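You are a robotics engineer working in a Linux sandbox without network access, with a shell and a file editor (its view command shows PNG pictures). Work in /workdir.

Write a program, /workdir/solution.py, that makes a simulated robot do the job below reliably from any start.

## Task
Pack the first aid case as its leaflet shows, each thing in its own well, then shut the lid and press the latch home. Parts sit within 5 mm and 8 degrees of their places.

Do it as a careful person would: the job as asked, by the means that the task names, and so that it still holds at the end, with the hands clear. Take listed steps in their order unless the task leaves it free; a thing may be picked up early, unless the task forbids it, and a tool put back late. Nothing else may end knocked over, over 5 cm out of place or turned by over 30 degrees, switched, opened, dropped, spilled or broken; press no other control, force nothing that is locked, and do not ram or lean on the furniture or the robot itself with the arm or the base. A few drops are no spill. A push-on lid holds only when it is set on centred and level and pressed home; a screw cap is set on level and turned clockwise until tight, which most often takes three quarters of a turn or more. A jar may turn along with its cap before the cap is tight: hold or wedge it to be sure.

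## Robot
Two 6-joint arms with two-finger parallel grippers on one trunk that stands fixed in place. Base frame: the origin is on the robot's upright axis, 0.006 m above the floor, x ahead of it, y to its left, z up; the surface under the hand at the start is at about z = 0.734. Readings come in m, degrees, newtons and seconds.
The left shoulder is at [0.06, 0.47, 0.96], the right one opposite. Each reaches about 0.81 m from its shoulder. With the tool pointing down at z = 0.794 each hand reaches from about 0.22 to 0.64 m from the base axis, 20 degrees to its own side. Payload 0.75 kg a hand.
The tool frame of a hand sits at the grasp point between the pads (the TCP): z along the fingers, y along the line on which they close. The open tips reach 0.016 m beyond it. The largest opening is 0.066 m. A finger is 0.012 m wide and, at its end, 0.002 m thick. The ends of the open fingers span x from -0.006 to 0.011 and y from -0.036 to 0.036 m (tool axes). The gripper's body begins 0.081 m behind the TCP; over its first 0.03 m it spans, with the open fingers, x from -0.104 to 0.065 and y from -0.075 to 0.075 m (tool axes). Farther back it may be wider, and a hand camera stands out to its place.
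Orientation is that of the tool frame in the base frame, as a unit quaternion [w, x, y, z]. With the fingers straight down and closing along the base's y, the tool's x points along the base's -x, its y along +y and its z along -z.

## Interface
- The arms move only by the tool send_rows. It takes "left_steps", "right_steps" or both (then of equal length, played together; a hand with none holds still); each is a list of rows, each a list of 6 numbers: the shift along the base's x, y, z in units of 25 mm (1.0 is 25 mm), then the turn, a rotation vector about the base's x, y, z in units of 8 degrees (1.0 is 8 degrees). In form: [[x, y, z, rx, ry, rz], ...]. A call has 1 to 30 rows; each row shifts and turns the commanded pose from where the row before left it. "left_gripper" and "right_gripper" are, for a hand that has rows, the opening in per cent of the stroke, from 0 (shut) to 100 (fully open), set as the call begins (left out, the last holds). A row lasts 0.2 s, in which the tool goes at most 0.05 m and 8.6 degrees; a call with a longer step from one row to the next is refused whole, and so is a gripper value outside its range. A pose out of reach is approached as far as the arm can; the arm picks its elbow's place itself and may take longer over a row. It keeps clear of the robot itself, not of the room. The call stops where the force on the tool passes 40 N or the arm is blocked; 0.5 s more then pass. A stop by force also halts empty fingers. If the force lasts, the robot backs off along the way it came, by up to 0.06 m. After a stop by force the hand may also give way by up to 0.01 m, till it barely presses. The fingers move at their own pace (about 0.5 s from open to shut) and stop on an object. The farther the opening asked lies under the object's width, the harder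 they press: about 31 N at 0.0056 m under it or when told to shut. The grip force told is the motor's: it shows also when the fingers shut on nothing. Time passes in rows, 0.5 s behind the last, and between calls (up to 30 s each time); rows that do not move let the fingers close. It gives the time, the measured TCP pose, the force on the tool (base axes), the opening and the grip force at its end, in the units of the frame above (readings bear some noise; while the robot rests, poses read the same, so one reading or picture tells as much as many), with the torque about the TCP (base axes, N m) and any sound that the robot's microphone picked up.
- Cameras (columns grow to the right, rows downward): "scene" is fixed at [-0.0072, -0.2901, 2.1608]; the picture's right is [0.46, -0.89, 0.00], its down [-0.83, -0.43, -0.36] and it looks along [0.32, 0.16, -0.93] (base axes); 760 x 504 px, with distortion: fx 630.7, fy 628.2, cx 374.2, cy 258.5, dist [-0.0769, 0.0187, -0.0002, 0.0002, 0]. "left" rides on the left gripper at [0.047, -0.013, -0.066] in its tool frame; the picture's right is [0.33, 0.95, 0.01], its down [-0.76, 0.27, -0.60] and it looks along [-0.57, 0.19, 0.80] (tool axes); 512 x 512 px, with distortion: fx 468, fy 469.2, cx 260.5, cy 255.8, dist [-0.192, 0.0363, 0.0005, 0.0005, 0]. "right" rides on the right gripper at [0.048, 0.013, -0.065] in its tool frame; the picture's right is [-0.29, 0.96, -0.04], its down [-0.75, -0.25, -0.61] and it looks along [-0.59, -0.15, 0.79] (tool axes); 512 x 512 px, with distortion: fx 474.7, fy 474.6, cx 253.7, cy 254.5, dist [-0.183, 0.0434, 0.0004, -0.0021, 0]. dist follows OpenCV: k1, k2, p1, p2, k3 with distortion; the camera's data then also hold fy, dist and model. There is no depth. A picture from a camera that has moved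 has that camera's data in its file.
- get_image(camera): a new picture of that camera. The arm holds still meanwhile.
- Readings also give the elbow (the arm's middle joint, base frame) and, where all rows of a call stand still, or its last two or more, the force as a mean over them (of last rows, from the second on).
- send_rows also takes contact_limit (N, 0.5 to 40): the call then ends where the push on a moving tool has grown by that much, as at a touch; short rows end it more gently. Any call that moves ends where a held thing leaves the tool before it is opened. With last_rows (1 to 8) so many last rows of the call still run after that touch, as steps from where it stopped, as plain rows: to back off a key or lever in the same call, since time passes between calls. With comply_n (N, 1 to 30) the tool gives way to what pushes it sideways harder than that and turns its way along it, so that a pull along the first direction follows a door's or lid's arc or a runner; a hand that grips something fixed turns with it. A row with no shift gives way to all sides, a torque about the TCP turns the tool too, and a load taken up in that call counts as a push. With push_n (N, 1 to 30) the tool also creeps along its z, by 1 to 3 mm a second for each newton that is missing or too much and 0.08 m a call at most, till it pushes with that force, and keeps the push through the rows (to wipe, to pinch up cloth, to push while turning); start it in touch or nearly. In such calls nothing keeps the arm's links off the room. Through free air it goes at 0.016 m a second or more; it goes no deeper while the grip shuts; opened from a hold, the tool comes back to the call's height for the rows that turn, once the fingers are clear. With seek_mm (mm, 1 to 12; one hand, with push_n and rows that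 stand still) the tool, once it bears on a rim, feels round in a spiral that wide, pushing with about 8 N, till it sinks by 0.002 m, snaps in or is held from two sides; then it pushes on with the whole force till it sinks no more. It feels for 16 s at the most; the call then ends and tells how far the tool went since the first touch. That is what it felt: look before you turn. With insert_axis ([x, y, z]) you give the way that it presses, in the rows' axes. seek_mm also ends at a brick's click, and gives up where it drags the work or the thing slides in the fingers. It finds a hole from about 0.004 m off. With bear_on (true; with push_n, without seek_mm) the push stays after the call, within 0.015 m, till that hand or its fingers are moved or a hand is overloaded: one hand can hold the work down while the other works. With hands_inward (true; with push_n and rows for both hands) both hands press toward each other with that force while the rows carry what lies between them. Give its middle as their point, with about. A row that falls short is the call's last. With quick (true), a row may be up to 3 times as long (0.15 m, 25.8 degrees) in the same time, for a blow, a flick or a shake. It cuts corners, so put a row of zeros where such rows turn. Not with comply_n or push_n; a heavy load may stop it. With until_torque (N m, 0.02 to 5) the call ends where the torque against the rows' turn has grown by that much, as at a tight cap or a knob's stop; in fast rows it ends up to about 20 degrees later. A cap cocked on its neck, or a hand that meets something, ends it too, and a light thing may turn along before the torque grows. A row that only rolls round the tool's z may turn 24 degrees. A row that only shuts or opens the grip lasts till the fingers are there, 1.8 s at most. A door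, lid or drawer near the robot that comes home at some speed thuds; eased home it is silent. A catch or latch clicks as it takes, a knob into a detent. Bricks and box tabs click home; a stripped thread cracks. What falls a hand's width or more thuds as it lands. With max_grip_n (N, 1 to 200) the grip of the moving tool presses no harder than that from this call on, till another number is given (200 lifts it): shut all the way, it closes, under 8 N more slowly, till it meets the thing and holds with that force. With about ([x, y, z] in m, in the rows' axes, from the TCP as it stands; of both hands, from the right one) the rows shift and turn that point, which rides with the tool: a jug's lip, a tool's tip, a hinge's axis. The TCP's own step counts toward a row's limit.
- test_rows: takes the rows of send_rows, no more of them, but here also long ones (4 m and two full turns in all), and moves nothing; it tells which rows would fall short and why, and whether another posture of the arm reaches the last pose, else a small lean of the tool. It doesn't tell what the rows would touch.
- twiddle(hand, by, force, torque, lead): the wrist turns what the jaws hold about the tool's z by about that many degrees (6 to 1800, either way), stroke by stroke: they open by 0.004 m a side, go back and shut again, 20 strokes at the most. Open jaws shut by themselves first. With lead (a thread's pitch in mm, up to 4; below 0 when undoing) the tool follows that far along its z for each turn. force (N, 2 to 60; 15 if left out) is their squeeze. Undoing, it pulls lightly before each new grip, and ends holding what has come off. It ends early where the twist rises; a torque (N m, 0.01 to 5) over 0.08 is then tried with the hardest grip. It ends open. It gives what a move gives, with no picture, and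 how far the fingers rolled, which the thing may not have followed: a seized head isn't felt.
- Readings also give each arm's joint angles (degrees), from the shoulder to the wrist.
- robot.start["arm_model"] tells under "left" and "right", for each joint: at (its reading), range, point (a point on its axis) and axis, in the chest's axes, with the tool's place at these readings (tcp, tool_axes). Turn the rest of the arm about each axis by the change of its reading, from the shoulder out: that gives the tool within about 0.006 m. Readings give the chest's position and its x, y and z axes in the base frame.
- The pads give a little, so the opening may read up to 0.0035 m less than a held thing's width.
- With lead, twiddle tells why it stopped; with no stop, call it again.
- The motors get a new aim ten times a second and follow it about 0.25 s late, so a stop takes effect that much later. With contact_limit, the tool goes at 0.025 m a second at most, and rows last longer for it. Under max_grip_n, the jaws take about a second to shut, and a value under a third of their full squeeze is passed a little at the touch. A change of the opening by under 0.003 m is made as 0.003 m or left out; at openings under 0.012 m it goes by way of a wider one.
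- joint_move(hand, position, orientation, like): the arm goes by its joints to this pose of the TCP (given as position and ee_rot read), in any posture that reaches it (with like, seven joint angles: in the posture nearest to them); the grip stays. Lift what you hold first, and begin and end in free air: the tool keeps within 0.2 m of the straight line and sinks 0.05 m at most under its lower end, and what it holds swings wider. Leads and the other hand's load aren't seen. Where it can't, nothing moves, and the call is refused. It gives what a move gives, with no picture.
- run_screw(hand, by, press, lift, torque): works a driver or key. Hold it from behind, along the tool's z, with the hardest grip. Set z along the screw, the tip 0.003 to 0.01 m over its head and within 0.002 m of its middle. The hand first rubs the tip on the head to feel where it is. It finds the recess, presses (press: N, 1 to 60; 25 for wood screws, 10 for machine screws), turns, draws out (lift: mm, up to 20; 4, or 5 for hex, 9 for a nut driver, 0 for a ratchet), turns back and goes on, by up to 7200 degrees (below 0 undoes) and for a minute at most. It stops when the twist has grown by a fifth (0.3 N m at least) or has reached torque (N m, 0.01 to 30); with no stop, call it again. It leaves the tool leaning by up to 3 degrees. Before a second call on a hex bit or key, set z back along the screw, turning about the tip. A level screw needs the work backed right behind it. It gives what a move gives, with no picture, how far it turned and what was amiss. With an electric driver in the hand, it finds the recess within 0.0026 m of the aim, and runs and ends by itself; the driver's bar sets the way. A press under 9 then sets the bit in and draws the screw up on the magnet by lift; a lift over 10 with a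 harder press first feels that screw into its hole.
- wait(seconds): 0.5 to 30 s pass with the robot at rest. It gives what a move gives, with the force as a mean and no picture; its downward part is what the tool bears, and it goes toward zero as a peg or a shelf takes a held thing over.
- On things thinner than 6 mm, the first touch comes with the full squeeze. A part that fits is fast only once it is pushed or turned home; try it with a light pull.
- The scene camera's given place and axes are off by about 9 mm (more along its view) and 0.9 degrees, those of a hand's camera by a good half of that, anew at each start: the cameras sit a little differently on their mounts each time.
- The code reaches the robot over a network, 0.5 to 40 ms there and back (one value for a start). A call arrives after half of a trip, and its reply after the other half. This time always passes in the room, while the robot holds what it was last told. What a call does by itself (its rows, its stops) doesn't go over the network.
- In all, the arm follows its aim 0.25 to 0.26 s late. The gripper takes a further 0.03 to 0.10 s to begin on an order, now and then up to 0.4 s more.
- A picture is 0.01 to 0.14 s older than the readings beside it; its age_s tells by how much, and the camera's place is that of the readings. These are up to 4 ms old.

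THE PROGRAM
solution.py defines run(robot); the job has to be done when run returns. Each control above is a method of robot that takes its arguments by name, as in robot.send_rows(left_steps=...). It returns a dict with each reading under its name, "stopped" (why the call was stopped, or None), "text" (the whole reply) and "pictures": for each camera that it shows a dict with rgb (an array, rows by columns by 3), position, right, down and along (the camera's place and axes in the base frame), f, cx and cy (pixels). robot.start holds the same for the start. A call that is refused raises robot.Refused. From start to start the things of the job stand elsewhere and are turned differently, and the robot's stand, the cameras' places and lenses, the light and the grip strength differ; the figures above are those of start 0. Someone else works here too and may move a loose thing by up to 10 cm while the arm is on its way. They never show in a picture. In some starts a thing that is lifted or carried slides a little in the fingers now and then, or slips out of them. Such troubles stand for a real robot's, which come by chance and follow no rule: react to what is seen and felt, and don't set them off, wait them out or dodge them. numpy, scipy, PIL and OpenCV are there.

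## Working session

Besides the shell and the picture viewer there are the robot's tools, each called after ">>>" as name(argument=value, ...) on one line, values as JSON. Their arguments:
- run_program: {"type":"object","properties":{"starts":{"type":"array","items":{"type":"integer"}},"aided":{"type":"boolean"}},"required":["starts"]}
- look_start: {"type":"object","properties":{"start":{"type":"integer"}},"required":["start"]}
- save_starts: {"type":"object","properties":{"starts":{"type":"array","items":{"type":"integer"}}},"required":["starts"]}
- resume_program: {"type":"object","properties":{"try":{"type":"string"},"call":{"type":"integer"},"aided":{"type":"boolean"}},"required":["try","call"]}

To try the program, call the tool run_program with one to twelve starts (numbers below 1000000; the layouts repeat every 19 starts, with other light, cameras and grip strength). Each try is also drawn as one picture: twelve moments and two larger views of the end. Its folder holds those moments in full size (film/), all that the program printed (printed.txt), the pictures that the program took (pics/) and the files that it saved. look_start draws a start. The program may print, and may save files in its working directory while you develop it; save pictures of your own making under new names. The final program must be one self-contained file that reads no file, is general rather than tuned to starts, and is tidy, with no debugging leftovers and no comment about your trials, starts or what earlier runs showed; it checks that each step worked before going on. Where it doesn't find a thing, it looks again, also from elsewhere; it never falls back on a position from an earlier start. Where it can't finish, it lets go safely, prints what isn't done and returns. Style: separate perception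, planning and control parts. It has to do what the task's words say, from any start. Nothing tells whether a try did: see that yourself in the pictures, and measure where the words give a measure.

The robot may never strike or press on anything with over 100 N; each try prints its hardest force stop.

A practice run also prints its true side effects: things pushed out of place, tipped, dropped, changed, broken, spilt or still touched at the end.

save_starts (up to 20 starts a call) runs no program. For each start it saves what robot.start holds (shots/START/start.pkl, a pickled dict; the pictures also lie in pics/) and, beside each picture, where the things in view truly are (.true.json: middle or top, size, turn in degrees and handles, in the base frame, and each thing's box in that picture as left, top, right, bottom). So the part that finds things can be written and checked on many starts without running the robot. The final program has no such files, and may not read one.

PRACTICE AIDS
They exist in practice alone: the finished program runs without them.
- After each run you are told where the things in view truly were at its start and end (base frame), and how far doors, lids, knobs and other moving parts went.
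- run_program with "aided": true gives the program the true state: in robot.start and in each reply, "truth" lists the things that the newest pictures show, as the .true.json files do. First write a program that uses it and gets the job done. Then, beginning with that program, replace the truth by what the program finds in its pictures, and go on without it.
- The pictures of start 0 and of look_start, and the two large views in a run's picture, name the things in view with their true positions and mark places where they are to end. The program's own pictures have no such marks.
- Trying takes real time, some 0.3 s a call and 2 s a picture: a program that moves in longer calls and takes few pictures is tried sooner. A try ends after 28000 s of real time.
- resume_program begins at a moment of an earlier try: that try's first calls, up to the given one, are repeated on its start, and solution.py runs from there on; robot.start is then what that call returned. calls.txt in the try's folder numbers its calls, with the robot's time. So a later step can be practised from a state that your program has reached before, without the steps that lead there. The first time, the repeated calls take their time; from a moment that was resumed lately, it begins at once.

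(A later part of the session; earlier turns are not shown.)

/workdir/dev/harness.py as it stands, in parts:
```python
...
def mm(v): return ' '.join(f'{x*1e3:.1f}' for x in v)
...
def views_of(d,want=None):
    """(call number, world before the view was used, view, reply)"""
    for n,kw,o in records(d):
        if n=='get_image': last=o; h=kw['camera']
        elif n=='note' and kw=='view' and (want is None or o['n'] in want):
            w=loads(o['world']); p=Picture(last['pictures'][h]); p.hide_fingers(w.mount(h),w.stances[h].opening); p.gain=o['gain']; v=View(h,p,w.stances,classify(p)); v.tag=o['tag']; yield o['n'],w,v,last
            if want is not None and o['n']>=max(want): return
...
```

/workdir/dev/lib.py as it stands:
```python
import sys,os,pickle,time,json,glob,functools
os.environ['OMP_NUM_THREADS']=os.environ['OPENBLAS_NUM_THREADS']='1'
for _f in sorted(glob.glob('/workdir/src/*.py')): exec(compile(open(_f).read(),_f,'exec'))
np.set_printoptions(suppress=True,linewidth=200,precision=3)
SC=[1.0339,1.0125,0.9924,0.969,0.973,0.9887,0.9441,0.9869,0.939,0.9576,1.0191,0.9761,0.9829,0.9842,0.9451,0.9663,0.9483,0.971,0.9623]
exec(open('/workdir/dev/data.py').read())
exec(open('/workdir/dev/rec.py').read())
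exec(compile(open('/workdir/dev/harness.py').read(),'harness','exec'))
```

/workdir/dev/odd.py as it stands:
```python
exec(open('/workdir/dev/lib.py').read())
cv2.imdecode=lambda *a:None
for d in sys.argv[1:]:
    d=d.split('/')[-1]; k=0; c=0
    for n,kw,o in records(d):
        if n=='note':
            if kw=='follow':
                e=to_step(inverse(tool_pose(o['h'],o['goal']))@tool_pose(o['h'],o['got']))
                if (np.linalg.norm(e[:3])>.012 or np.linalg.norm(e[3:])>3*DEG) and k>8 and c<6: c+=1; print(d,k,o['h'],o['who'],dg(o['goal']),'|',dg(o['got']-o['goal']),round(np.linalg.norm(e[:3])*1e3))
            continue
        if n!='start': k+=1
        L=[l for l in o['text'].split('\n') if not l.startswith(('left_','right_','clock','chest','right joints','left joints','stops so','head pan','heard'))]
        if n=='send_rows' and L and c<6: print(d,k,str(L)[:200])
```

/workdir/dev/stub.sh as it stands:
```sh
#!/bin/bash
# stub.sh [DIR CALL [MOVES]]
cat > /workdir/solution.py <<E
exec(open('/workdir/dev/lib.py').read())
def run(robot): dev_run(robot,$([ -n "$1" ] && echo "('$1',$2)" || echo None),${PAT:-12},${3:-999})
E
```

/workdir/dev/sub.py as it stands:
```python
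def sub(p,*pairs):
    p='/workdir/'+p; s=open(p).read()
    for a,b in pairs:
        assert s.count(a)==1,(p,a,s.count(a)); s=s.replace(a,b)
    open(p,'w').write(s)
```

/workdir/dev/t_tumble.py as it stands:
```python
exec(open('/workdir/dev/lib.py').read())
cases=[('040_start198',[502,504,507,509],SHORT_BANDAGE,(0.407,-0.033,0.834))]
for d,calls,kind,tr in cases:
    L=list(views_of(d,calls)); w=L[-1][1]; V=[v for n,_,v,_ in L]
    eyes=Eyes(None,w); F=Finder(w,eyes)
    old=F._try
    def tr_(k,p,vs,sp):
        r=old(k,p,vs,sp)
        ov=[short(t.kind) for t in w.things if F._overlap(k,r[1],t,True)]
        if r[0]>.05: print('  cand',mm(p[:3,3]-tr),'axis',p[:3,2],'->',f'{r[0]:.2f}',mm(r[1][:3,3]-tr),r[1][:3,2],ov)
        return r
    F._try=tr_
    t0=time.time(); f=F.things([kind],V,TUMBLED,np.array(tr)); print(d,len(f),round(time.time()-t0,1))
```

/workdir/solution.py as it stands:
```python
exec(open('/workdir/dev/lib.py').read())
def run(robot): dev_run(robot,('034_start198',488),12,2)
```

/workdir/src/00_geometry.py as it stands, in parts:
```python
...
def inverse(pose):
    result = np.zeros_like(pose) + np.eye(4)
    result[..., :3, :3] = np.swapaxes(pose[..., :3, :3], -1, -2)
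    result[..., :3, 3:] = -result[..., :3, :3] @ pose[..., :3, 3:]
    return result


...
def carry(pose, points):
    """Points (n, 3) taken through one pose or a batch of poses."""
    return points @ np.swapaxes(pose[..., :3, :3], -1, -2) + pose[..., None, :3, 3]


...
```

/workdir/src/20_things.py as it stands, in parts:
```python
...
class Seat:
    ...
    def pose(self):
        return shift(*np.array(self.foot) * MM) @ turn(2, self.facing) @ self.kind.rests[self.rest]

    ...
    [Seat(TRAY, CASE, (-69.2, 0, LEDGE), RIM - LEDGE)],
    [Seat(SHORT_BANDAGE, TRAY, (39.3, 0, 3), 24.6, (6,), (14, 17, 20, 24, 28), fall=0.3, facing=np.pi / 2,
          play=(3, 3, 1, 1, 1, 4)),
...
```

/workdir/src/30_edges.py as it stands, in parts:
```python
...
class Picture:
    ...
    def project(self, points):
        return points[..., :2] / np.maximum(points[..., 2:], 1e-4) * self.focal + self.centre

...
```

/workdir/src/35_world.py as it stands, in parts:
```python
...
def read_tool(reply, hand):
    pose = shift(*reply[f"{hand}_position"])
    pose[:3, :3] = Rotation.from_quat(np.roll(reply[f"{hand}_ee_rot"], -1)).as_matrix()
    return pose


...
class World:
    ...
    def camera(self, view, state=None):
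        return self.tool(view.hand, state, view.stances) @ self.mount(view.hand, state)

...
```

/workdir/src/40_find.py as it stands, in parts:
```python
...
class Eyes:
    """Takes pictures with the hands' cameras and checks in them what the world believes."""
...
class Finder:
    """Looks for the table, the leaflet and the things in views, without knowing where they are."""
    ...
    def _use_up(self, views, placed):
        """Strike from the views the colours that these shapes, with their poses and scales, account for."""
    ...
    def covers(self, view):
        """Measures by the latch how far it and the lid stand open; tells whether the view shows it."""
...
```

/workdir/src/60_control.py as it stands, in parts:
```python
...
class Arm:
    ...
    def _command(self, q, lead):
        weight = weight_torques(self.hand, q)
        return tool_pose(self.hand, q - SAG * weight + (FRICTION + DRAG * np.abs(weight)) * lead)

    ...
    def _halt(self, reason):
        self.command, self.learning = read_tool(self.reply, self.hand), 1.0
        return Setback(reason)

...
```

```bash
cd /workdir && grep -v "  case\|  tray\|  long\|  reel\|PIC" runs/042_start198/log.txt | sed -n '4,75p' | cut -c1-170
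```

```text
[534]    short sc 0.02 col 0.43 sh 1.00 n 152 sur 0.5
[536]    short sc 0.05 col 0.56 sh 1.00 n 155 sur 2.1
[564]    short sc 0.04 col 0.49 sh 1.00 n 160 sur 1.1
[566]    short sc 0.02 col 0.66 sh 1.00 n 159 sur 0.7
[578] MOVE short r seat c15 grip (4.2 0.7 -4.3 | 5.9 -67.3 8.8) cpu 22
[581]    short sc 0.48 col 0.98 sh 1.00 n 152 sur 1.5
[582]  grip r 38.0 -> 38.1 0.0 
[583]  move r seize by -18.4 15.0 -60.0 miss 0.6 0.5 1.8 | -0.0 -0.1 -0.2 F [12. 16. -0.] w 0.0381  
[584]  move r seize by 3.6 -0.5 -21.3 miss -0.0 -0.5 0.8 | -0.0 -0.0 0.1 F [2. 3. 4.] w 0.0381  
[585]    short sc 0.62 col 0.99 sh 0.98 n 124 sur 2.7
[586]  move r settle by 5.7 -0.7 -25.0 miss 0.9 1.2 5.5 | 0.6 -0.1 -0.2 F [-3. -3.  9.] w 0.0381  
[587]  move r settle by -0.9 -1.2 -5.5 miss 1.0 1.6 5.5 | 0.4 -0.6 0.1 F [-0.  0. 11.] w 0.0379  
[588]  move r settle by -1.0 -1.6 -5.5 miss 1.2 1.7 5.4 | 0.5 -0.4 0.2 F [-3. -3. 13.] w 0.0377  
[589]  move r settle by -1.2 -1.7 -5.4 miss 1.2 1.5 5.2 | 0.6 -0.3 -0.3 F [-0. -1. 13.] w 0.0377  
[590]  grip r 13.0 -> 21.3 1.2 
[591]  move r withdraw by 17.7 -17.7 43.3 miss -12.2 6.8 -36.0 | -1.0 1.0 -0.3 F [-4. -5. -2.] w 0.0122 stopped in row 5 (right hand): the held thing left the tool; the c
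[591] DONE short r seat c15 [10.1 -47.0 21.9 / 39.9] TRUE short 6,-41,16/30! Setback('stopped in row 5 (right hand): the held thing left the tool; the commanded pose is n
[591] SETBACK stopped in row 5 (right hand): the held thing left the tool; the commanded pose is now the measured one ['carry_out', 'place', 'withdraw', 'slide', 'follow'
[592]    short sc 0.38 col 0.95 sh 0.49 n 64 sur 1.6
[592]  load shift (0.8 1.2 1.1 | 0.8 -1.9 -3.2)
[593]  move r withdraw by 0.0 20.0 34.6 miss 2.3 3.1 13.2 | 1.2 -0.7 0.0 F [-11. -17.  -2.] w 0.0122  
[594]    short sc 0.38 col 0.93 sh 0.59 n 74 sur 1.4
[594]  load shift (0.4 -0.1 -0.5 | 0.0 -0.2 -0.6)
[595]  move r place by -59.7 -221.3 -103.6 miss 1.6 0.1 1.2 | 0.0 -0.6 0.3 F [ 9. 11. -5.] w 0.0122  
[596]    short sc 0.35 col 0.91 sh 0.57 n 67 sur 1.2
[596]  load shift (0.4 -0.1 -0.2 | -0.0 -0.1 -0.5)
[597]  move r place by -1.3 0.1 -15.1 miss -0.2 -0.4 -0.6 | -0.2 -0.0 -0.1 F [-5. -6.  4.] w 0.0122  
[598]  move r place by 0.0 0.4 -5.9 miss 0.5 0.5 -0.1 | 0.4 -0.2 -0.1 F [1. 3. 4.] w 0.0122  
[599]  move r lower by -0.5 -0.5 -11.9 miss -0.4 0.1 -0.5 | 0.0 0.1 0.1 F [-7. -8.  3.] w 0.0122  
[600]    short sc 0.38 col 0.96 sh 0.57 n 65 sur 3.4
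[600]  load shift (-0.6 0.4 1.6 | -0.1 -1.4 -0.1)
[601]  grip r 24.0 -> 24.3 0.0 
[602]  move r let_go by 0.0 -0.0 10.0 miss -0.4 0.1 0.4 | -0.0 0.1 -0.1 F [ 7.  8. -8.] w 0.0243  
[603]  grip r 39.0 -> 39.3 0.0 
[604]  move r let_go by -5.3 0.4 24.4 miss -0.5 0.4 0.4 | -0.0 -0.1 0.3 F [ 8.  8. -7.] w 0.0393  
[605]  move r withdraw by 0.0 0.0 20.0 miss -0.6 0.1 0.4 | 0.0 0.0 0.0 F [ 0. -2. -6.] w 0.0393  
[606]  grip r 66.0 -> 66.0 0.1 
[608]    short sc 0.34 col 0.85 sh 1.00 n 158 sur 1.4
[608] MOVE short r seat c13 grip (5.6 -0.0 -2.3 | -0.0 -90.0 0.0) cpu 26
[610]    short sc 0.34 col 0.88 sh 1.00 n 155 sur 2.7
[611]  grip r 38.0 -> 38.9 0.1 
[612]  move r seize by 16.0 3.4 -44.4 miss -0.6 -0.5 -0.8 | -0.1 0.2 -0.1 F [2. 3. 4.] w 0.0389  
[613]  move r seize by 0.6 0.5 -19.2 miss -0.9 -0.6 -0.1 | -0.2 0.1 0.2 F [2. 0. 5.] w 0.0389  
[614]    short sc 0.33 col 0.88 sh 1.00 n 145 sur 1.8
[615]  move r settle by 1.1 -0.3 -25.0 miss -0.4 -0.5 -0.4 | -0.1 0.1 -0.1 F [2. 3. 6.] w 0.0389  
[616]  grip r 13.0 -> 12.1 2.2 
[617]  move r withdraw by -0.0 0.0 30.0 miss 0.3 0.8 0.2 | 0.4 -0.1 0.2 F [-2. -1. -8.] w 0.0119  
[618]    short sc 0.29 col 0.89 sh 0.28 n 77 sur 2.5
[618]  load shift (-1.6 1.1 3.1 | 0.2 -5.5 2.2)
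[620]  move r place by 64.9 249.0 84.6 miss 1.3 -1.4 -0.4 | -0.1 -0.0 0.1 F [-13. -20.  -2.] w 0.0119  
[621]    short sc 0.46 col 0.91 sh 0.44 n 62 sur 3.6
[621]  load shift (1.2 0.8 0.3 | 3.5 3.5 1.5)
[621]  witness shift 0.0 0.0 0.0 | 0.0 0.0 0.0
[622]  move r place by -0.6 -2.0 1.1 miss 0.4 0.6 1.7 | 0.2 0.0 0.0 F [18. 22.  0.] w 0.0119  
[623]    short sc 0.44 col 0.87 sh 0.47 n 73 sur 1.2
[623]  load shift (-0.1 0.9 -0.3 | -0.4 1.2 -0.7)
[623]  witness shift 0.0 0.0 0.0 | 0.0 0.0 0.0
[624]  move r place by -0.1 1.6 -15.5 miss 0.4 -0.3 -0.8 | -0.0 0.0 -0.2 F [-15. -21.  -2.] w 0.0119  
[625]  move r place by -0.4 0.4 -5.8 miss 0.2 0.5 0.4 | -0.0 0.0 0.2 F [3. 4. 5.] w 0.0119  
[626]    short sc 0.43 col 0.89 sh 0.42 n 63 sur 0.6
[626]  load shift (0.3 0.4 -0.3 | 0.0 0.8 0.3)
[629]    short sc 0.35 col 0.97 sh 0.59 n 125 sur 1.2
[632]    short sc 0.08 col 0.51 sh 0.51 n 59 sur 2.6
[632]    short sc 0.07 col 0.16 sh 0.70 n 105 sur 3.3
[632]  witness shift 0.3 -0.8 -1.4 | 2.0 -0.2 -0.4
[633]  move r lower by 0.2 0.1 -1.7 miss 0.7 -0.7 1.0 | 0.1 -0.2 -0.3 F [1. 2. 3.] w 0.0119  
[634]    short sc 0.44 col 0.92 sh 0.37 n 58 sur 0.5
[634]  load shift (1.1 -0.5 0.0 | -0.1 -0.0 0.2)
[634]  release at 0.8 -0.4 28.2 4.3 tilt 2.1
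[635]  grip r 35.0 -> 34.8 0.0 
[637]  move r let_go by -2.0 -7.1 23.9 miss 0.2 0.0 1.4 | 0.1 -0.1 -0.1 F [17. 23. -1.] w 0.0348  
[638]  move r withdraw by -2.9 -2.9 19.6 miss 0.4 0.9 3.2 | 0.4 -0.1 0.2 F [ 6.  7. -3.] w 0.0348  
```

```bash
cd /workdir && tail -5 runs/042_start198/log.txt | cut -c1-150; for f in runs/03*/log.txt; do grep -A12 "move.*stopped" $f | grep " move" | cut -c1-130 | head -9; done; grep PIC runs/042_start198/log.txt | head -12
```

```text
  File "harness", line 24, in <lambda>
  File "harness", line 63, in _
StopIteration

[641] END
[127]  move r withdraw by 0.0 0.0 30.0 miss 0.2 -0.0 -0.5 | -0.1 -0.0 -0.2 F [-1. -1. -0.] w 0.0 stopped in row 6 (right hand): th
[318]  move r withdraw by 4.4 -4.4 29.3 miss -0.5 4.2 -14.1 | 0.2 -0.5 0.1 F [-5. -2. -0.] w 0.0298 stopped in row 4 (right hand):
[320]  move r withdraw by 1.5 -6.9 18.7 miss 4.0 2.5 14.5 | 1.0 -1.5 0.3 F [-3. -0. -7.] w 0.0298  
[322]  move r place by -181.2 -181.4 -8.6 miss 0.1 -0.9 0.4 | 0.1 0.1 -0.4 F [14.  1. -5.] w 0.0298  
[494] PIC r find_again sweep
[496] PIC r find_again sweep
[498] PIC r find_again sweep
[501] PIC l find_fallen look_around
[504] PIC l find_fallen look_around
[508] PIC r find_fallen look_around
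[510] PIC r find_fallen look_around
[513] PIC l search sweep
[516] PIC r search sweep
[519] PIC l search sweep
[522] PIC r search sweep
[525] PIC l search sweep
```

```bash
cd /workdir && python3 dev/odd.py runs/034_start195 runs/042_start198 2>&1 | cut -c1-330 | head -12; sed -i "s/^cases=.*/cases=[('042_start198',[501,504,508,510],SHORT_BANDAGE,(0.407,-0.033,0.834))]/" dev/t_tumble.py; python3 dev/t_tumble.py | head -20
```

```text
034_start195 631 ["right hand out of reach, approached as far as the arm can: row 11 (row 11: the arm would meet the robot's body; short by 0.007 m and 3.0 degrees)"]
034_start195 631 right look_at -76.8 -58.1 156.2 46.6 114.2 -9.8 | 5.0 3.7 -4.5 -2.0 -1.1 6.5 14
034_start195 634 right park 14.0 -20.0 85.0 0.0 110.0 0.0 | 1.0 1.7 -3.6 -3.8 4.2 3.4 13
034_start195 638 right look_at 13.2 19.1 63.5 2.9 70.5 -169.1 | -2.5 -3.0 3.4 5.0 -3.3 -0.4 15
034_start195 641 right look_at -7.8 39.8 42.7 16.6 105.7 38.9 | -0.3 7.2 -15.3 -0.6 12.0 5.0 15
034_start195 643 ['right hand out of reach, approached as far as the arm can: row 1 (row 1: joint 5 at its end (1 is at the shoulder); short by 0.014 m and 2.0 degrees)']
034_start195 643 right park 14.0 -20.0 85.0 0.0 110.0 0.0 | -22.1 71.5 -69.1 16.0 14.2 47.2 329
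034_start195 647 ['right hand out of reach, approached as far as the arm can: row 1 (row 1: joint 5 at its end (1 is at the shoulder); short by 0.038 m and 8.0 degrees)']
034_start195 648 right look_at 68.1 36.2 53.4 -46.9 79.6 -138.6 | -8.5 -23.4 40.3 -12.2 10.1 113.6 225
042_start198 103 ['stopped in row 5 (right hand): the held thing left the tool; the commanded pose is now the measured one']
042_start198 103 right withdraw 53.4 38.7 65.6 -10.6 67.2 16.1 | 1.5 3.0 1.5 -0.3 -2.8 2.4 39
042_start198 105 right withdraw 56.1 43.4 57.1 -10.5 72.8 17.9 | -0.0 -0.8 -0.9 0.1 0.3 -0.1 14
  cand -33.1 11.0 -28.9 axis [-0.409  0.669 -0.62 ] -> 0.07 -31.7 11.0 -29.3 [-0.386  0.481 -0.787] ['tray']
042_start198 0 3.7
```

```bash
cd /workdir && cat > /tmp/e.py <<'E'
exec(open('dev/sub.py').read())
sub('src/60_control.py',
("self.command, self.learning = read_tool(self.reply, self.hand), 1.0","self.command, self.learning = self._command(self.world.stances[self.hand].q, self.lead), 1.0"))
sub('src/20_things.py',("fall=0.3","fall=0.5"))
E
python3 /tmp/e.py; cat > dev/t_cls.py <<'E'
exec(open('/workdir/dev/lib.py').read())
d,calls,tr=sys.argv[1],eval(sys.argv[2]),eval(sys.argv[3])
L=list(views_of(d,calls)); w=L[-1][1]; V=[v for n,_,v,_ in L]
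eyes=Eyes(None,w); F=Finder(w,eyes)
known = [(t.kind.shape, w.pose(t)) for t in w.things] + w.covers()
F._use_up(V, [(*p, w.scale) for p in known])
row=[]
for v in V:
    C=w.camera(v); u=v.picture.project(carry(inverse(C),np.array([tr])))[0].astype(int); print(d,mm(C[:3,3]-tr),v.picture.gain)
    for s in (-1,1):
        p=v.picture.project(carry(inverse(C),np.array([tr])+s*.021*np.array([.59,.6,.53])))[0].astype(int).clip(0,511); print(v.picture.raw[p[1],p[0]])
    im=(v.picture.raw).clip(0,255).astype(np.uint8)
    cl=cv2.resize(np.dstack([v.classes[...,IS_BEIGE],v.classes[...,IS_WHITE],v.classes[...,IN_VIEW]//2]),(512,512),interpolation=0)
    for a in (im,cl):
        a=np.pad(a,((150,150),(150,150),(0,0)))[u[1]:u[1]+300,u[0]:u[0]+300]; row.append(a)
cv2.imwrite('/workdir/tmp/show.png',np.vstack([np.hstack(row[:4]),np.hstack(row[4:])])[...,::-1])
E
python3 dev/t_cls.py 042_start198 [501,504,508,510] 0.403,-0.033,0.834 | head -20; grep -n "def chroma" -A8 src/*.py
```

```text
042_start198 -100.0 -100.2 232.5 [1.094 1.    1.082]
[116 122 114]
[213 221 210]
042_start198 37.6 17.4 198.8 [1.094 1.    1.082]
[48 49 45]
[47 49 44]
042_start198 -37.8 -295.9 214.9 [1.002 1.    1.024]
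[255 247 234]
[255 255 244]
042_start198 122.1 -231.6 200.6 [1.002 1.    1.024]
[218 187 150]
[107 101 116]
src/30_edges.py:6:def chroma(rgb):
src/30_edges.py-7-    """Red and blue against green, as logarithms: nearly the same in light and shade."""
src/30_edges.py-8-    log = np.log(np.asarray(rgb, np.float32) + 15)
src/30_edges.py-9-    return np.stack([log[..., 0] - log[..., 1], log[..., 2] - log[..., 1]], -1)
src/30_edges.py-10-
src/30_edges.py-11-
src/30_edges.py-12-def tint_distance(seen, wanted):
src/30_edges.py-13-    """How far a chroma lies from the wanted one, which shade and glare may have paled."""
src/30_edges.py-14-    part = np.clip((seen * wanted).sum(-1) / ((wanted ** 2).sum(-1) + 1e-6), 0.5, 1.25)Traceback (most recent call last):
  File "/workdir/dev/t_cls.py", line 16, in <module>
    cv2.imwrite('/workdir/tmp/show.png',np.vstack([np.hstack(row[:4]),np.hstack(row[4:])])[...,::-1])
                                                   ~~~~~~~~~^^^^^^^^^
    return _nx.concatenate(arrs, 1, dtype=dtype, casting=casting)
           ~~~~~~~~~~~~~~~^^^^^^^^^^^^^^^^^^^^^^^^^^^^^^^^^^^^^^^
ValueError: all the input array dimensions except for the concatenation axis must match exactly, but along dimension 0, the array at index 0 has size 262 and the array at index 1 has size 214
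```

View /workdir/tmp/show.png

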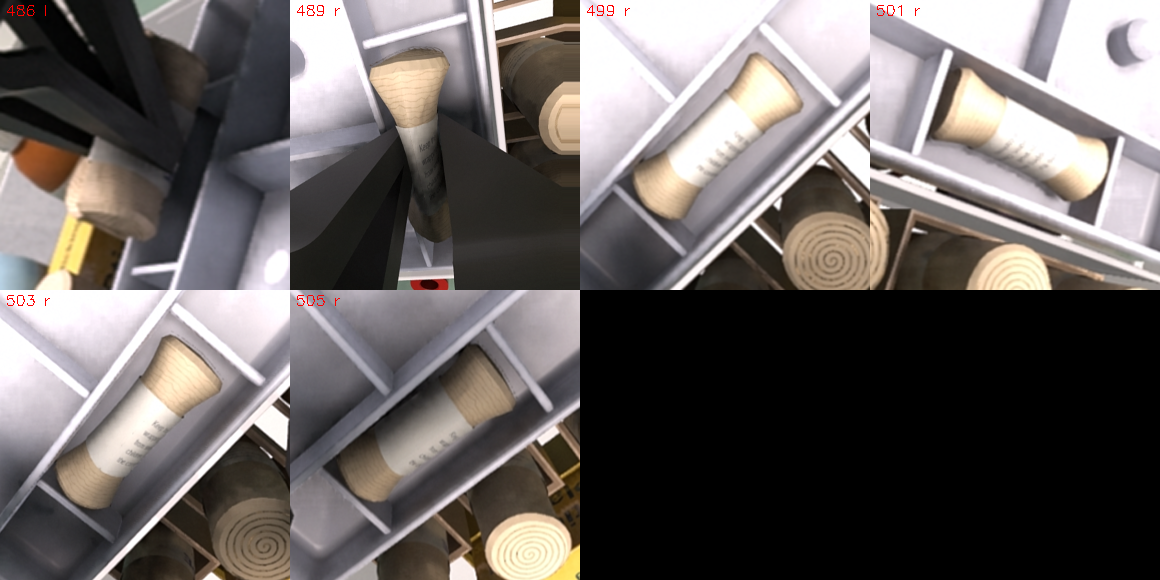

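```bash
cd /workdir && dev/stub.sh; df -h /workdir | tail -1
```

```text
/dev/vda        252G  5.7G   76G   7% /
```

>>> run_program(starts=[199,200,201,202,203,204], aided=true)

```text
start 199: the program ran to its end; ended at 2161 s after 839 calls; force stops 0; side effects: none; picture: runs/043_start199/film.png
truly, at the start (base frame, m): first aid case middle [0.383, -0.036, 0.788], turned -84.0 degrees; white dressing carton middle [0.445, -0.48, 0.76], turned -93.0 degrees; purple lozenge carton middle [0.532, 0.147, 0.766], turned -60.0 degrees; yellow plaster carton middle [0.45, 0.154, 0.779], turned 7.0 degrees; small saline bottle middle [0.357, 0.341, 0.799], turned 20.0 degrees; small antiseptic bottle middle [0.309, 0.277, 0.799], turned -44.0 degrees; red balm pot middle [0.6, -0.239, 0.764], turned -158.0 degrees; long crepe bandage middle [0.54, 0.38, 0.756]; long crepe bandage middle [0.447, 0.335, 0.756]; long crepe bandage middle [0.646, 0.238, 0.756]; lift out tray middle [0.383, -0.276, 0.756], turned -82.0 degrees; short crepe bandage middle [0.624, -0.053, 0.754]; plaster tape reel middle [0.359, 0.166, 0.755], turned 178.0 degrees; plaster tape reel middle [0.567, -0.475, 0.755], turned 95.0 degrees; green latch middle [0.531, -0.02, 1.0], turned to 70.0 degrees (shut 0.0, open 80.0); case lid middle [0.518, -0.021, 0.905], turned to 110.0 degrees (shut 0.0, open 110.0)
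truly, at the end (base frame, m): first aid case middle [0.387, 0.085, 0.788], turned -90.0 degrees; yellow plaster carton middle [0.386, 0.029, 0.785], turned 90.0 degrees; small saline bottle middle [0.422, -0.014, 0.804], turned 68.0 degrees; small antiseptic bottle middle [0.348, -0.014, 0.804], turned 143.0 degrees; long crepe bandage middle [0.384, 0.071, 0.794]; long crepe bandage middle [0.435, 0.07, 0.794]; long crepe bandage middle [0.335, 0.069, 0.794]; lift out tray middle [0.385, 0.15, 0.818], turned -90.0 degrees; short crepe bandage middle [0.294, -0.215, 0.753]; plaster tape reel middle [0.42, 0.168, 0.821], turned -35.0 degrees; plaster tape reel middle [0.349, 0.168, 0.821], turned 168.0 degrees; green case handle middle [0.528, 0.085, 0.877], turned to 0.2 degrees (shut 0.0, open 90.0); case lid middle [0.522, 0.086, 0.905], turned to 110.0 degrees (shut 0.0, open 110.0); green latch middle [0.536, 0.086, 1.0], turned to 70.1 degrees (shut 0.0, open 80.0)
truly, parts that move: green latch turns from 0 (shut) to 80 (open) degrees: 70 at the start, 70 to 70.1 on the way, 70.1 at the end; case lid turns from 0 (shut) to 110 (open) degrees: 110 at the start, 110 to 110 on the way, 110 at the end; green case handle turns from 0 (shut) to 90 (open) degrees: 0 at the start, 0 to 0.2 on the way, 0.2 at the end
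176:the yellow plaster carton is not where it should b@['pick', 'seize'] | 514:the first aid case is not where it should be@['carry_out', 'verify'] | 612:the first aid case is not where it should be@['carry_out', 'verify'] | 677:the first aid case is not where it should be@['carry_out', 'verify'] | 714:the first aid case is not where it should be@['carry_out', 'verify'] | 734:the first aid case is not where it should be@['carry_out', 'verify'] | 764:the grip on the short crepe bandage failed@['pick', 'seize'] | 777:stopped in row 6 (right hand): the held thing left@['follow', '_send'] | 785:the short crepe bandage sits badly in the fingers@['place'] | 804:the short crepe bandage is not where it should be@['verify'] | 827:the grip on the short crepe bandage failed@['pick', 'seize'] | 839:the grip on the short crepe bandage failed@['pick', 'seize'] | yello -238,84,-7/88! | short 165,239,-65/12! | short 165,239,-65/12! | short 327,-91,-66/76! | short 327,-91,-66/76! 839 710

start 200: the program ran to its end; ended at 1446 s after 612 calls; force stops 0; side effects: none; picture: runs/043_start200/film.png
truly, at the start (base frame, m): first aid case middle [0.57, -0.008, 0.794], turned -4.0 degrees; white dressing carton middle [0.316, -0.415, 0.763], turned -154.0 degrees; purple lozenge carton middle [0.36, -0.043, 0.77], turned -106.0 degrees; yellow plaster carton middle [0.579, -0.38, 0.784], turned -174.0 degrees; small saline bottle middle [0.685, 0.293, 0.805], turned -113.0 degrees; small antiseptic bottle middle [0.642, 0.186, 0.805], turned -125.0 degrees; red balm pot middle [0.489, 0.398, 0.768], turned 105.0 degrees; long crepe bandage middle [0.475, 0.244, 0.759]; long crepe bandage middle [0.323, 0.316, 0.759]; long crepe bandage middle [0.634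, 0.36, 0.759]; lift out tray middle [0.386, -0.228, 0.759], turned -77.0 degrees; short crepe bandage middle [0.342, 0.056, 0.758]; plaster tape reel middle [0.486, -0.353, 0.759], turned 70.0 degrees; plaster tape reel middle [0.416, -0.434, 0.759], turned 151.0 degrees; green latch middle [0.581, 0.151, 1.018], turned to 70.0 degrees (shut 0.0, open 80.0); case lid middle [0.58, 0.136, 0.917], turned to 110.0 degrees (shut 0.0, open 110.0)
truly, at the end (base frame, m): first aid case middle [0.445, 0.007, 0.794], turned -20.0 degrees; white dressing carton middle [0.357, 0.035, 0.769], turned 160.0 degrees; purple lozenge carton middle [0.421, 0.049, 0.776], turned -20.0 degrees; yellow plaster carton middle [0.497, -0.015, 0.79], turned 160.0 degrees; small saline bottle middle [0.558, 0.006, 0.81], turned -62.0 degrees; small antiseptic bottle middle [0.529, -0.071, 0.81], turned -88.0 degrees; red balm pot middle [0.397, -0.016, 0.773], turned -178.0 degrees; long crepe bandage middle [0.443, -0.051, 0.8]; long crepe bandage middle [0.478, 0.048, 0.8]; long crepe bandage middle [0.46, -0.001, 0.8]; lift out tray middle [0.377, 0.03, 0.825], turned -20.0 degrees; short crepe bandage middle [0.415, 0.015, 0.827]; plaster tape reel middle [0.372, 0.074, 0.828], turned -132.0 degrees; plaster tape reel middle [0.345, 0.001, 0.828], turned 46.0 degrees
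truly, parts that move: green latch turns from 0 (shut) to 80 (open) degrees: 70 at the start, -0 to 70 on the way, -0 at the end; case lid turns from 0 (shut) to 110 (open) degrees: 110 at the start, -0 to 110 on the way, -0 at the end; green case handle turns from 0 (shut) to 90 (open) degrees: 0 at the start, 0 to 0.1 on the way, -0 at the end
101:stopped in row 1 (left hand): the held thing left @['grip', '_send'] | DONE 612 214

start 201: the program ran to its end; ended at 1590 s after 644 calls; force stops 0; side effects: none; picture: runs/043_start201/film.png
truly, at the start (base frame, m): first aid case middle [0.47, 0.073, 0.786], turned -96.0 degrees; white dressing carton middle [0.594, -0.361, 0.757], turned 164.0 degrees; purple lozenge carton middle [0.451, 0.488, 0.764], turned -175.0 degrees; yellow plaster carton middle [0.617, 0.377, 0.777], turned -4.0 degrees; small saline bottle middle [0.417, 0.254, 0.797], turned -152.0 degrees; small antiseptic bottle middle [0.315, 0.436, 0.797], turned -73.0 degrees; red balm pot middle [0.537, -0.228, 0.761], turned 59.0 degrees; long crepe bandage middle [0.267, 0.13, 0.753]; long crepe bandage middle [0.492, 0.358, 0.753]; long crepe bandage middle [0.525, 0.306, 0.753]; lift out tray middle [0.38, -0.185, 0.753], turned -124.0 degrees; short crepe bandage middle [0.348, 0.347, 0.752]; plaster tape reel middle [0.559, -0.142, 0.753], turned 152.0 degrees; plaster tape reel middle [0.508, -0.166, 0.753], turned -91.0 degrees; green latch middle [0.621, 0.058, 1.001], turned to 70.0 degrees (shut 0.0, open 80.0); case lid middle [0.607, 0.059, 0.905], turned to 110.0 degrees (shut 0.0, open 110.0)
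truly, at the end (base frame, m): first aid case middle [0.35, 0.034, 0.786], turned -70.0 degrees; white dressing carton middle [0.317, 0.118, 0.762], turned 111.0 degrees; yellow plaster carton middle [0.368, -0.02, 0.782], turned 110.0 degrees; small saline bottle middle [0.419, -0.049, 0.802], turned -90.0 degrees; small antiseptic bottle middle [0.345, -0.076, 0.802], turned 28.0 degrees; red balm pot middle [0.303, 0.054, 0.767], turned -153.0 degrees; long crepe bandage middle [0.4, 0.034, 0.792]; long crepe bandage middle [0.353, 0.017, 0.792]; long crepe bandage middle [0.307, 0.0, 0.793]; lift out tray middle [0.325, 0.095, 0.816], turned -70.0 degrees; short crepe bandage middle [0.339, 0.061, 0.818]; plaster tape reel middle [0.284, 0.099, 0.82], turned -158.0 degrees; plaster tape reel middle [0.353, 0.126, 0.82], turned -112.0 degrees
truly, parts that move: green latch turns from 0 (shut) to 80 (open) degrees: 70 at the start, -0 to 70 on the way, -0 at the end; case lid turns from 0 (shut) to 110 (open) degrees: 110 at the start, -0 to 110 on the way, -0 at the end; green case handle turns from 0 (shut) to 90 (open) degrees: 0 at the start, 0 to 0.1 on the way, -0 at the end
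497:stopped in row 1 (left hand): the held thing left @['grip', '_send'] | DONE | short -267,94,-66/48! 644 193

start 202: the program ran to its end; ended at 1636 s after 712 calls; force stops 0; side effects: none; picture: runs/043_start202/film.png
truly, at the start (base frame, m): first aid case middle [0.469, -0.17, 0.78], turned -89.0 degrees; white dressing carton middle [0.503, -0.454, 0.75], turned 107.0 degrees; purple lozenge carton middle [0.3, 0.036, 0.757], turned 166.0 degrees; yellow plaster carton middle [0.47, 0.261, 0.77], turned 10.0 degrees; small saline bottle middle [0.594, 0.16, 0.79], turned -122.0 degrees; small antiseptic bottle middle [0.612, -0.116, 0.79], turned 146.0 degrees; red balm pot middle [0.591, -0.292, 0.754], turned 76.0 degrees; long crepe bandage middle [0.283, -0.155, 0.746]; long crepe bandage middle [0.564, 0.033, 0.746]; long crepe bandage middle [0.348, 0.256, 0.746]; lift out tray middle [0.334, -0.397, 0.746], turned -94.0 degrees; short crepe bandage middle [0.351, -0.632, 0.745]; plaster tape reel middle [0.374, 0.206, 0.746], turned -126.0 degrees; plaster tape reel middle [0.529, -0.605, 0.746], turned 57.0 degrees; green latch middle [0.622, -0.168, 0.996], turned to 70.0 degrees (shut 0.0, open 80.0); case lid middle [0.608, -0.168, 0.899], turned to 110.0 degrees (shut 0.0, open 110.0)
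truly, at the end (base frame, m): first aid case middle [0.373, -0.051, 0.78], turned -103.0 degrees; white dressing carton middle [0.39, 0.039, 0.755], turned 77.0 degrees; purple lozenge carton middle [0.409, -0.021, 0.762], turned 77.0 degrees; yellow plaster carton middle [0.359, -0.104, 0.776], turned 76.0 degrees; small saline bottle middle [0.385, -0.157, 0.796], turned -119.0 degrees; small antiseptic bottle middle [0.31, -0.14, 0.796], turned 164.0 degrees; red balm pot middle [0.345, -0.009, 0.76], turned 119.0 degrees; long crepe bandage middle [0.318, -0.055, 0.786]; long crepe bandage middle [0.417, -0.078, 0.786]; long crepe bandage middle [0.367, -0.066, 0.786]; lift out tray middle [0.386, 0.017, 0.81], turned -103.0 degrees; short crepe bandage middle [0.378, -0.022, 0.811]; plaster tape reel middle [0.354, 0.043, 0.813], turned 126.0 degrees; plaster tape reel middle [0.427, 0.028, 0.813], turned -176.0 degrees
truly, parts that move: green latch turns from 0 (shut) to 80 (open) degrees: 70 at the start, -0 to 70.1 on the way, -0 at the end; case lid turns from 0 (shut) to 110 (open) degrees: 110 at the start, -0 to 110 on the way, -0 at the end; green case handle turns from 0 (shut) to 90 (open) degrees: 0 at the start, 0 to 0.2 on the way, -0 at the end
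180:the purple lozenge carton is not where it should b@['pick', 'seize'] | 572:stopped in row 1 (right hand): the held thing left@['grip', '_send'] | DONE | purpl -194,-202,-7/77! | short 600,113,-66/19! 712 261

start 203: the program ran to its end; ended at 1522 s after 632 calls; force stops 0; side effects: none; picture: runs/043_start203/film.png
truly, at the start (base frame, m): first aid case middle [0.518, 0.025, 0.797], turned -178.0 degrees; white dressing carton middle [0.389, -0.481, 0.767], turned -54.0 degrees; purple lozenge carton middle [0.366, -0.165, 0.774], turned 34.0 degrees; yellow plaster carton middle [0.529, -0.178, 0.787], turned 148.0 degrees; small saline bottle middle [0.285, 0.341, 0.807], turned 61.0 degrees; small antiseptic bottle middle [0.299, 0.045, 0.807], turned 121.0 degrees; red balm pot middle [0.653, -0.361, 0.771], turned 68.0 degrees; long crepe bandage middle [0.335, 0.169, 0.763]; long crepe bandage middle [0.389, 0.374, 0.763]; long crepe bandage middle [0.525, 0.402, 0.763]; lift out tray middle [0.372, -0.304, 0.763], turned -91.0 degrees; short crepe bandage middle [0.58, -0.271, 0.762]; plaster tape reel middle [0.438, 0.209, 0.763], turned 164.0 degrees; plaster tape reel middle [0.569, 0.236, 0.763], turned 134.0 degrees; green latch middle [0.523, -0.128, 1.013], turned to 70.0 degrees (shut 0.0, open 80.0); case lid middle [0.523, -0.114, 0.916], turned to 110.0 degrees (shut 0.0, open 110.0)
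truly, at the end (base frame, m): first aid case middle [0.425, -0.07, 0.797], turned -154.0 degrees; white dressing carton middle [0.505, -0.029, 0.772], turned 26.0 degrees; purple lozenge carton middle [0.468, -0.081, 0.779], turned -154.0 degrees; yellow plaster carton middle [0.374, -0.093, 0.793], turned 26.0 degrees; small saline bottle middle [0.348, -0.148, 0.813], turned 178.0 degrees; small antiseptic bottle middle [0.314, -0.077, 0.813], turned -58.0 degrees; red balm pot middle [0.44, -0.021, 0.777], turned 62.0 degrees; long crepe bandage middle [0.387, -0.029, 0.803]; long crepe bandage middle [0.43, -0.12, 0.803]; long crepe bandage middle [0.409, -0.076, 0.803]; lift out tray middle [0.484, -0.039, 0.827], turned -154.0 degrees; short crepe bandage middle [0.449, -0.06, 0.829]; plaster tape reel middle [0.518, -0.063, 0.83], turned 58.0 degrees; plaster tape reel middle [0.485, 0.003, 0.83], turned 135.0 degrees
truly, parts that move: green latch turns from 0 (shut) to 80 (open) degrees: 70 at the start, -0 to 70 on the way, -0 at the end; case lid turns from 0 (shut) to 110 (open) degrees: 110 at the start, -0 to 110 on the way, -0 at the end; green case handle turns from 0 (shut) to 90 (open) degrees: 0 at the start, 0 to 0.1 on the way, -0 at the end
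DONE | short 2,4,1/4! 632 204

start 204: the program ran to its end; ended at 1711 s after 731 calls; force stops 0; side effects: none; picture: runs/043_start204/film.png
truly, at the start (base frame, m): first aid case middle [0.554, -0.037, 0.795], turned 172.0 degrees; white dressing carton middle [0.36, -0.471, 0.766], turned 131.0 degrees; purple lozenge carton middle [0.441, 0.213, 0.773], turned -26.0 degrees; yellow plaster carton middle [0.729, 0.225, 0.786], turned 150.0 degrees; small saline bottle middle [0.582, 0.43, 0.805], turned 81.0 degrees; small antiseptic bottle middle [0.422, 0.445, 0.805], turned -7.0 degrees; red balm pot middle [0.34, -0.364, 0.77], turned 114.0 degrees; long crepe bandage middle [0.338, 0.188, 0.763]; long crepe bandage middle [0.535, 0.163, 0.763]; long crepe bandage middle [0.343, 0.348, 0.763]; lift out tray middle [0.478, -0.234, 0.762], turned 89.0 degrees; short crepe bandage middle [0.588, -0.4, 0.761]; plaster tape reel middle [0.448, -0.417, 0.762], turned -15.0 degrees; plaster tape reel middle [0.488, 0.346, 0.762], turned 174.0 degrees; green latch middle [0.534, -0.183, 1.003], turned to 70.0 degrees (shut 0.0, open 80.0); case lid middle [0.536, -0.17, 0.909], turned to 110.0 degrees (shut 0.0, open 110.0)
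truly, at the end (base frame, m): first aid case middle [0.431, -0.064, 0.795], turned -158.0 degrees; white dressing carton middle [0.512, -0.029, 0.771], turned 22.0 degrees; purple lozenge carton middle [0.473, -0.078, 0.778], turned -157.0 degrees; yellow plaster carton middle [0.381, -0.082, 0.791], turned 22.0 degrees; small saline bottle middle [0.353, -0.131, 0.81], turned 97.0 degrees; small antiseptic bottle middle [0.324, -0.064, 0.81], turned 75.0 degrees; red balm pot middle [0.449, -0.018, 0.775], turned -54.0 degrees; long crepe bandage middle [0.415, -0.069, 0.801]; long crepe bandage middle [0.397, -0.024, 0.801]; long crepe bandage middle [0.432, -0.111, 0.8]; lift out tray middle [0.491, -0.037, 0.823], turned -158.0 degrees; short crepe bandage middle [0.454, -0.051, 0.825]; plaster tape reel middle [0.522, -0.062, 0.827], turned 77.0 degrees; plaster tape reel middle [0.495, 0.002, 0.827], turned 21.0 degrees
truly, parts that move: green latch turns from 0 (shut) to 80 (open) degrees: 70 at the start, -0 to 70.1 on the way, -0 at the end; case lid turns from 0 (shut) to 110 (open) degrees: 110 at the start, -0 to 110 on the way, -0 at the end; green case handle turns from 0 (shut) to 90 (open) degrees: 0 at the start, 0 to 0.1 on the way, -0 at the end
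148:the purple lozenge carton is not where it should b@['pick', 'seize'] | 491:the lift out tray sits badly in the fingers@['carry_out', 'place'] | 575:stopped in row 1 (right hand): the held thing left@['grip', '_send'] | 584:the short crepe bandage is not where it should be@['pick', 'seize'] | DONE | purpl -93,-331,-5/46! | tray 5,-6,50/4! | short 9,372,-64/15! | short 8,372,-64/14! 731 214
```

```bash
cd /workdir && grep -E "MOVE|DONE|SETBACK" runs/043_start199/log.txt | cut -c1-140 | head -70
```

```text
[76] MOVE case r spot c2 grip (-6.1 -4.2 67.9 | -116.4 -116.4 -20.5) cpu 100
[94] DONE case r spot c2 ''
[94] MOVE white r seat c7 grip (0.0 2.4 20.8 | 127.3 -127.3 0.0) cpu 102
[121] DONE white r seat c7 [1.5 -1.2 -1.1 / 0.7] TRUE white 1,-3,-1/0 ''
[121] MOVE purpl l seat c10 grip (0.4 0.0 26.3 | 177.3 -0.0 31.3) cpu 107
[146] DONE purpl l seat c10 [0.9 1.6 -2.3 / 1.3] TRUE purpl 0,-0,-2/0 ''
[146] MOVE pot r seat c4 grip (0.7 -3.7 19.3 | -107.9 -128.6 -14.2) cpu 114
[173] DONE pot r seat c4 [0.5 -0.1 0.2 / 0.3] TRUE pot 1,-1,-1/0 ''
[173] MOVE yello l seat c3 grip (0.0 5.8 32.5 | 100.8 -100.8 41.8) cpu 118
[176] DONE yello l seat c3 [-238.5 86.6 -6.4 / 88.7] TRUE yello -238,84,-7/88! Setback('the yellow plaster carton is not where it should be'
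[176] SETBACK the yellow plaster carton is not where it should be ['carry_out', 'pick', 'seize']
[186] MOVE yello l seat c3 grip (0.0 -5.8 32.5 | -100.8 -100.8 -41.8) cpu 121
[214] DONE yello l seat c3 [-0.6 0.7 -0.6 / 0.5] TRUE yello -1,0,-1/0 ''
[214] MOVE long l seat c6 grip (-6.1 0.0 38.4 | -0.0 127.5 0.0) cpu 126
[264] DONE long l seat c6 [-0.2 1.1 -0.6 / 1.7] TRUE long -1,1,-2/0 ''
[264] MOVE long l seat c5 grip (-9.9 0.0 -37.5 | 0.0 75.0 -0.0) cpu 133
[305] DONE long l seat c5 [-1.2 -1.3 0.0 / 3.4] TRUE long -1,-1,-2/0 ''
[305] MOVE long l seat c10 grip (-9.7 1.7 37.4 | 137.6 -12.0 105.6) cpu 140
[346] DONE long l seat c10 [0.2 -0.1 -0.1 / 1.9] TRUE long 1,-1,-1/0 ''
[346] MOVE sali l seat c1 grip (1.0 5.7 50.2 | 90.6 -108.0 37.5) cpu 147
[374] DONE sali l seat c1 [-0.8 -0.4 -0.0 / 0.3] TRUE sali -2,-0,-2/0 ''
[374] MOVE anti l seat c1 grip (-3.5 -4.1 50.9 | -142.4 -66.4 -48.3) cpu 151
[409] DONE anti l seat c1 [1.1 0.9 0.0 / 0.2] TRUE anti 1,1,-2/0 ''
[409] MOVE tray r seat c1 grip (3.8 0.0 23.1 | -0.0 -165.0 0.0) cpu 155
[440] DONE tray r seat c1 [-1.1 -0.2 0.2 / 0.5] TRUE tray -1,-1,0/0 ''
[440] MOVE reel l seat c2 grip (3.2 3.9 18.2 | 70.2 -150.6 9.2) cpu 160
[468] DONE reel l seat c2 [0.8 -0.3 1.5 / 0.2] TRUE reel 1,-0,1/0 ''
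[468] MOVE reel r seat c2 grip (2.5 4.4 18.2 | 83.3 -144.3 11.0) cpu 163
[495] DONE reel r seat c2 [-0.0 0.7 1.7 / 0.2] TRUE reel -0,1,1/0 ''
[495] MOVE case r spot c5 grip (59.8 -76.4 87.1 | 0.0 180.0 0.0) cpu 186
[514] DONE case r spot c5 Setback('the first aid case is not where it should be')
[514] SETBACK the first aid case is not where it should be ['carry_out', 'carry_out', 'verify']
[518] MOVE case l spot c4 grip (54.1 -76.4 86.6 | 179.3 -0.0 15.7) cpu 242
[534] DONE case l spot c4 ''
[534] MOVE case l spot c4 grip (54.1 -76.5 86.6 | -179.3 0.0 -15.7) cpu 269
[549] DONE case l spot c4 ''
[549] MOVE case l spot c4 grip (54.1 -76.5 86.6 | -179.3 0.0 -15.7) cpu 297
[564] DONE case l spot c4 ''
[564] MOVE case l spot c4 grip (54.1 -76.5 86.6 | -179.3 0.0 -15.7) cpu 323
[579] DONE case l spot c4 ''
[579] MOVE case l spot c4 grip (54.1 -76.5 86.6 | -179.3 0.0 -15.7) cpu 349
[595] DONE case l spot c4 ''
[595] MOVE case l spot c4 grip (54.1 -76.5 86.6 | -179.3 0.0 -15.7) cpu 376
[612] DONE case l spot c4 Setback('the first aid case is not where it should be')
[612] SETBACK the first aid case is not where it should be ['carry_out', 'carry_out', 'verify']
[615] MOVE case l spot c4 grip (54.1 -76.5 86.6 | -179.3 0.0 -15.7) cpu 429
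[630] DONE case l spot c4 ''
[630] MOVE case l spot c4 grip (54.1 -76.5 86.6 | 179.3 -0.0 15.7) cpu 455
[645] DONE case l spot c4 ''
[645] MOVE case l spot c4 grip (54.1 -76.5 86.6 | 179.3 -0.0 15.7) cpu 481
[660] DONE case l spot c4 ''
[660] MOVE case l spot c5 grip (54.1 -76.5 86.6 | 179.3 -0.0 15.7) cpu 505
[677] DONE case l spot c5 Setback('the first aid case is not where it should be')
[677] SETBACK the first aid case is not where it should be ['carry_out', 'carry_out', 'verify']
[680] MOVE case l spot c5 grip (54.1 -76.5 86.6 | 179.3 -0.0 15.7) cpu 558
[697] DONE case l spot c5 ''
[697] MOVE case l spot c5 grip (54.1 -76.5 86.6 | 179.3 -0.0 15.7) cpu 585
[714] DONE case l spot c5 Setback('the first aid case is not where it should be')
[714] SETBACK the first aid case is not where it should be ['carry_out', 'carry_out', 'verify']
[717] MOVE case l spot c5 grip (54.1 -76.5 86.6 | -179.3 0.0 -15.7) cpu 638
[734] DONE case l spot c5 Setback('the first aid case is not where it should be')
[734] SETBACK the first aid case is not where it should be ['carry_out', 'carry_out', 'verify']
[737] MOVE case l spot c5 grip (54.1 -76.5 86.6 | -179.3 0.0 -15.7) cpu 697
[752] DONE case l spot c5 ''
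[752] MOVE short r seat c29 grip (-5.4 -1.3 -2.8 | -24.1 36.9 -8.2) cpu 700
[764] DONE short r seat c29 [169.4 236.9 -66.1 / 9.8] TRUE short 165,239,-65/12! Setback('the grip on the short crepe bandage failed')
[764] SETBACK the grip on the short crepe bandage failed ['carry_out', 'pick', 'seize']
[766] MOVE short r seat c30 grip (-5.4 -1.3 -2.8 | -24.1 36.9 -8.2) cpu 701
[777] DONE short r seat c30 [181.0 250.6 -50.4 / 15.5] TRUE short 165,239,-65/12! Setback('stopped in row 6 (right hand): the held thing lef
[777] SETBACK stopped in row 6 (right hand): the held thing left the tool; the commanded pose is now the measured one ['carry_out', 'place',
```

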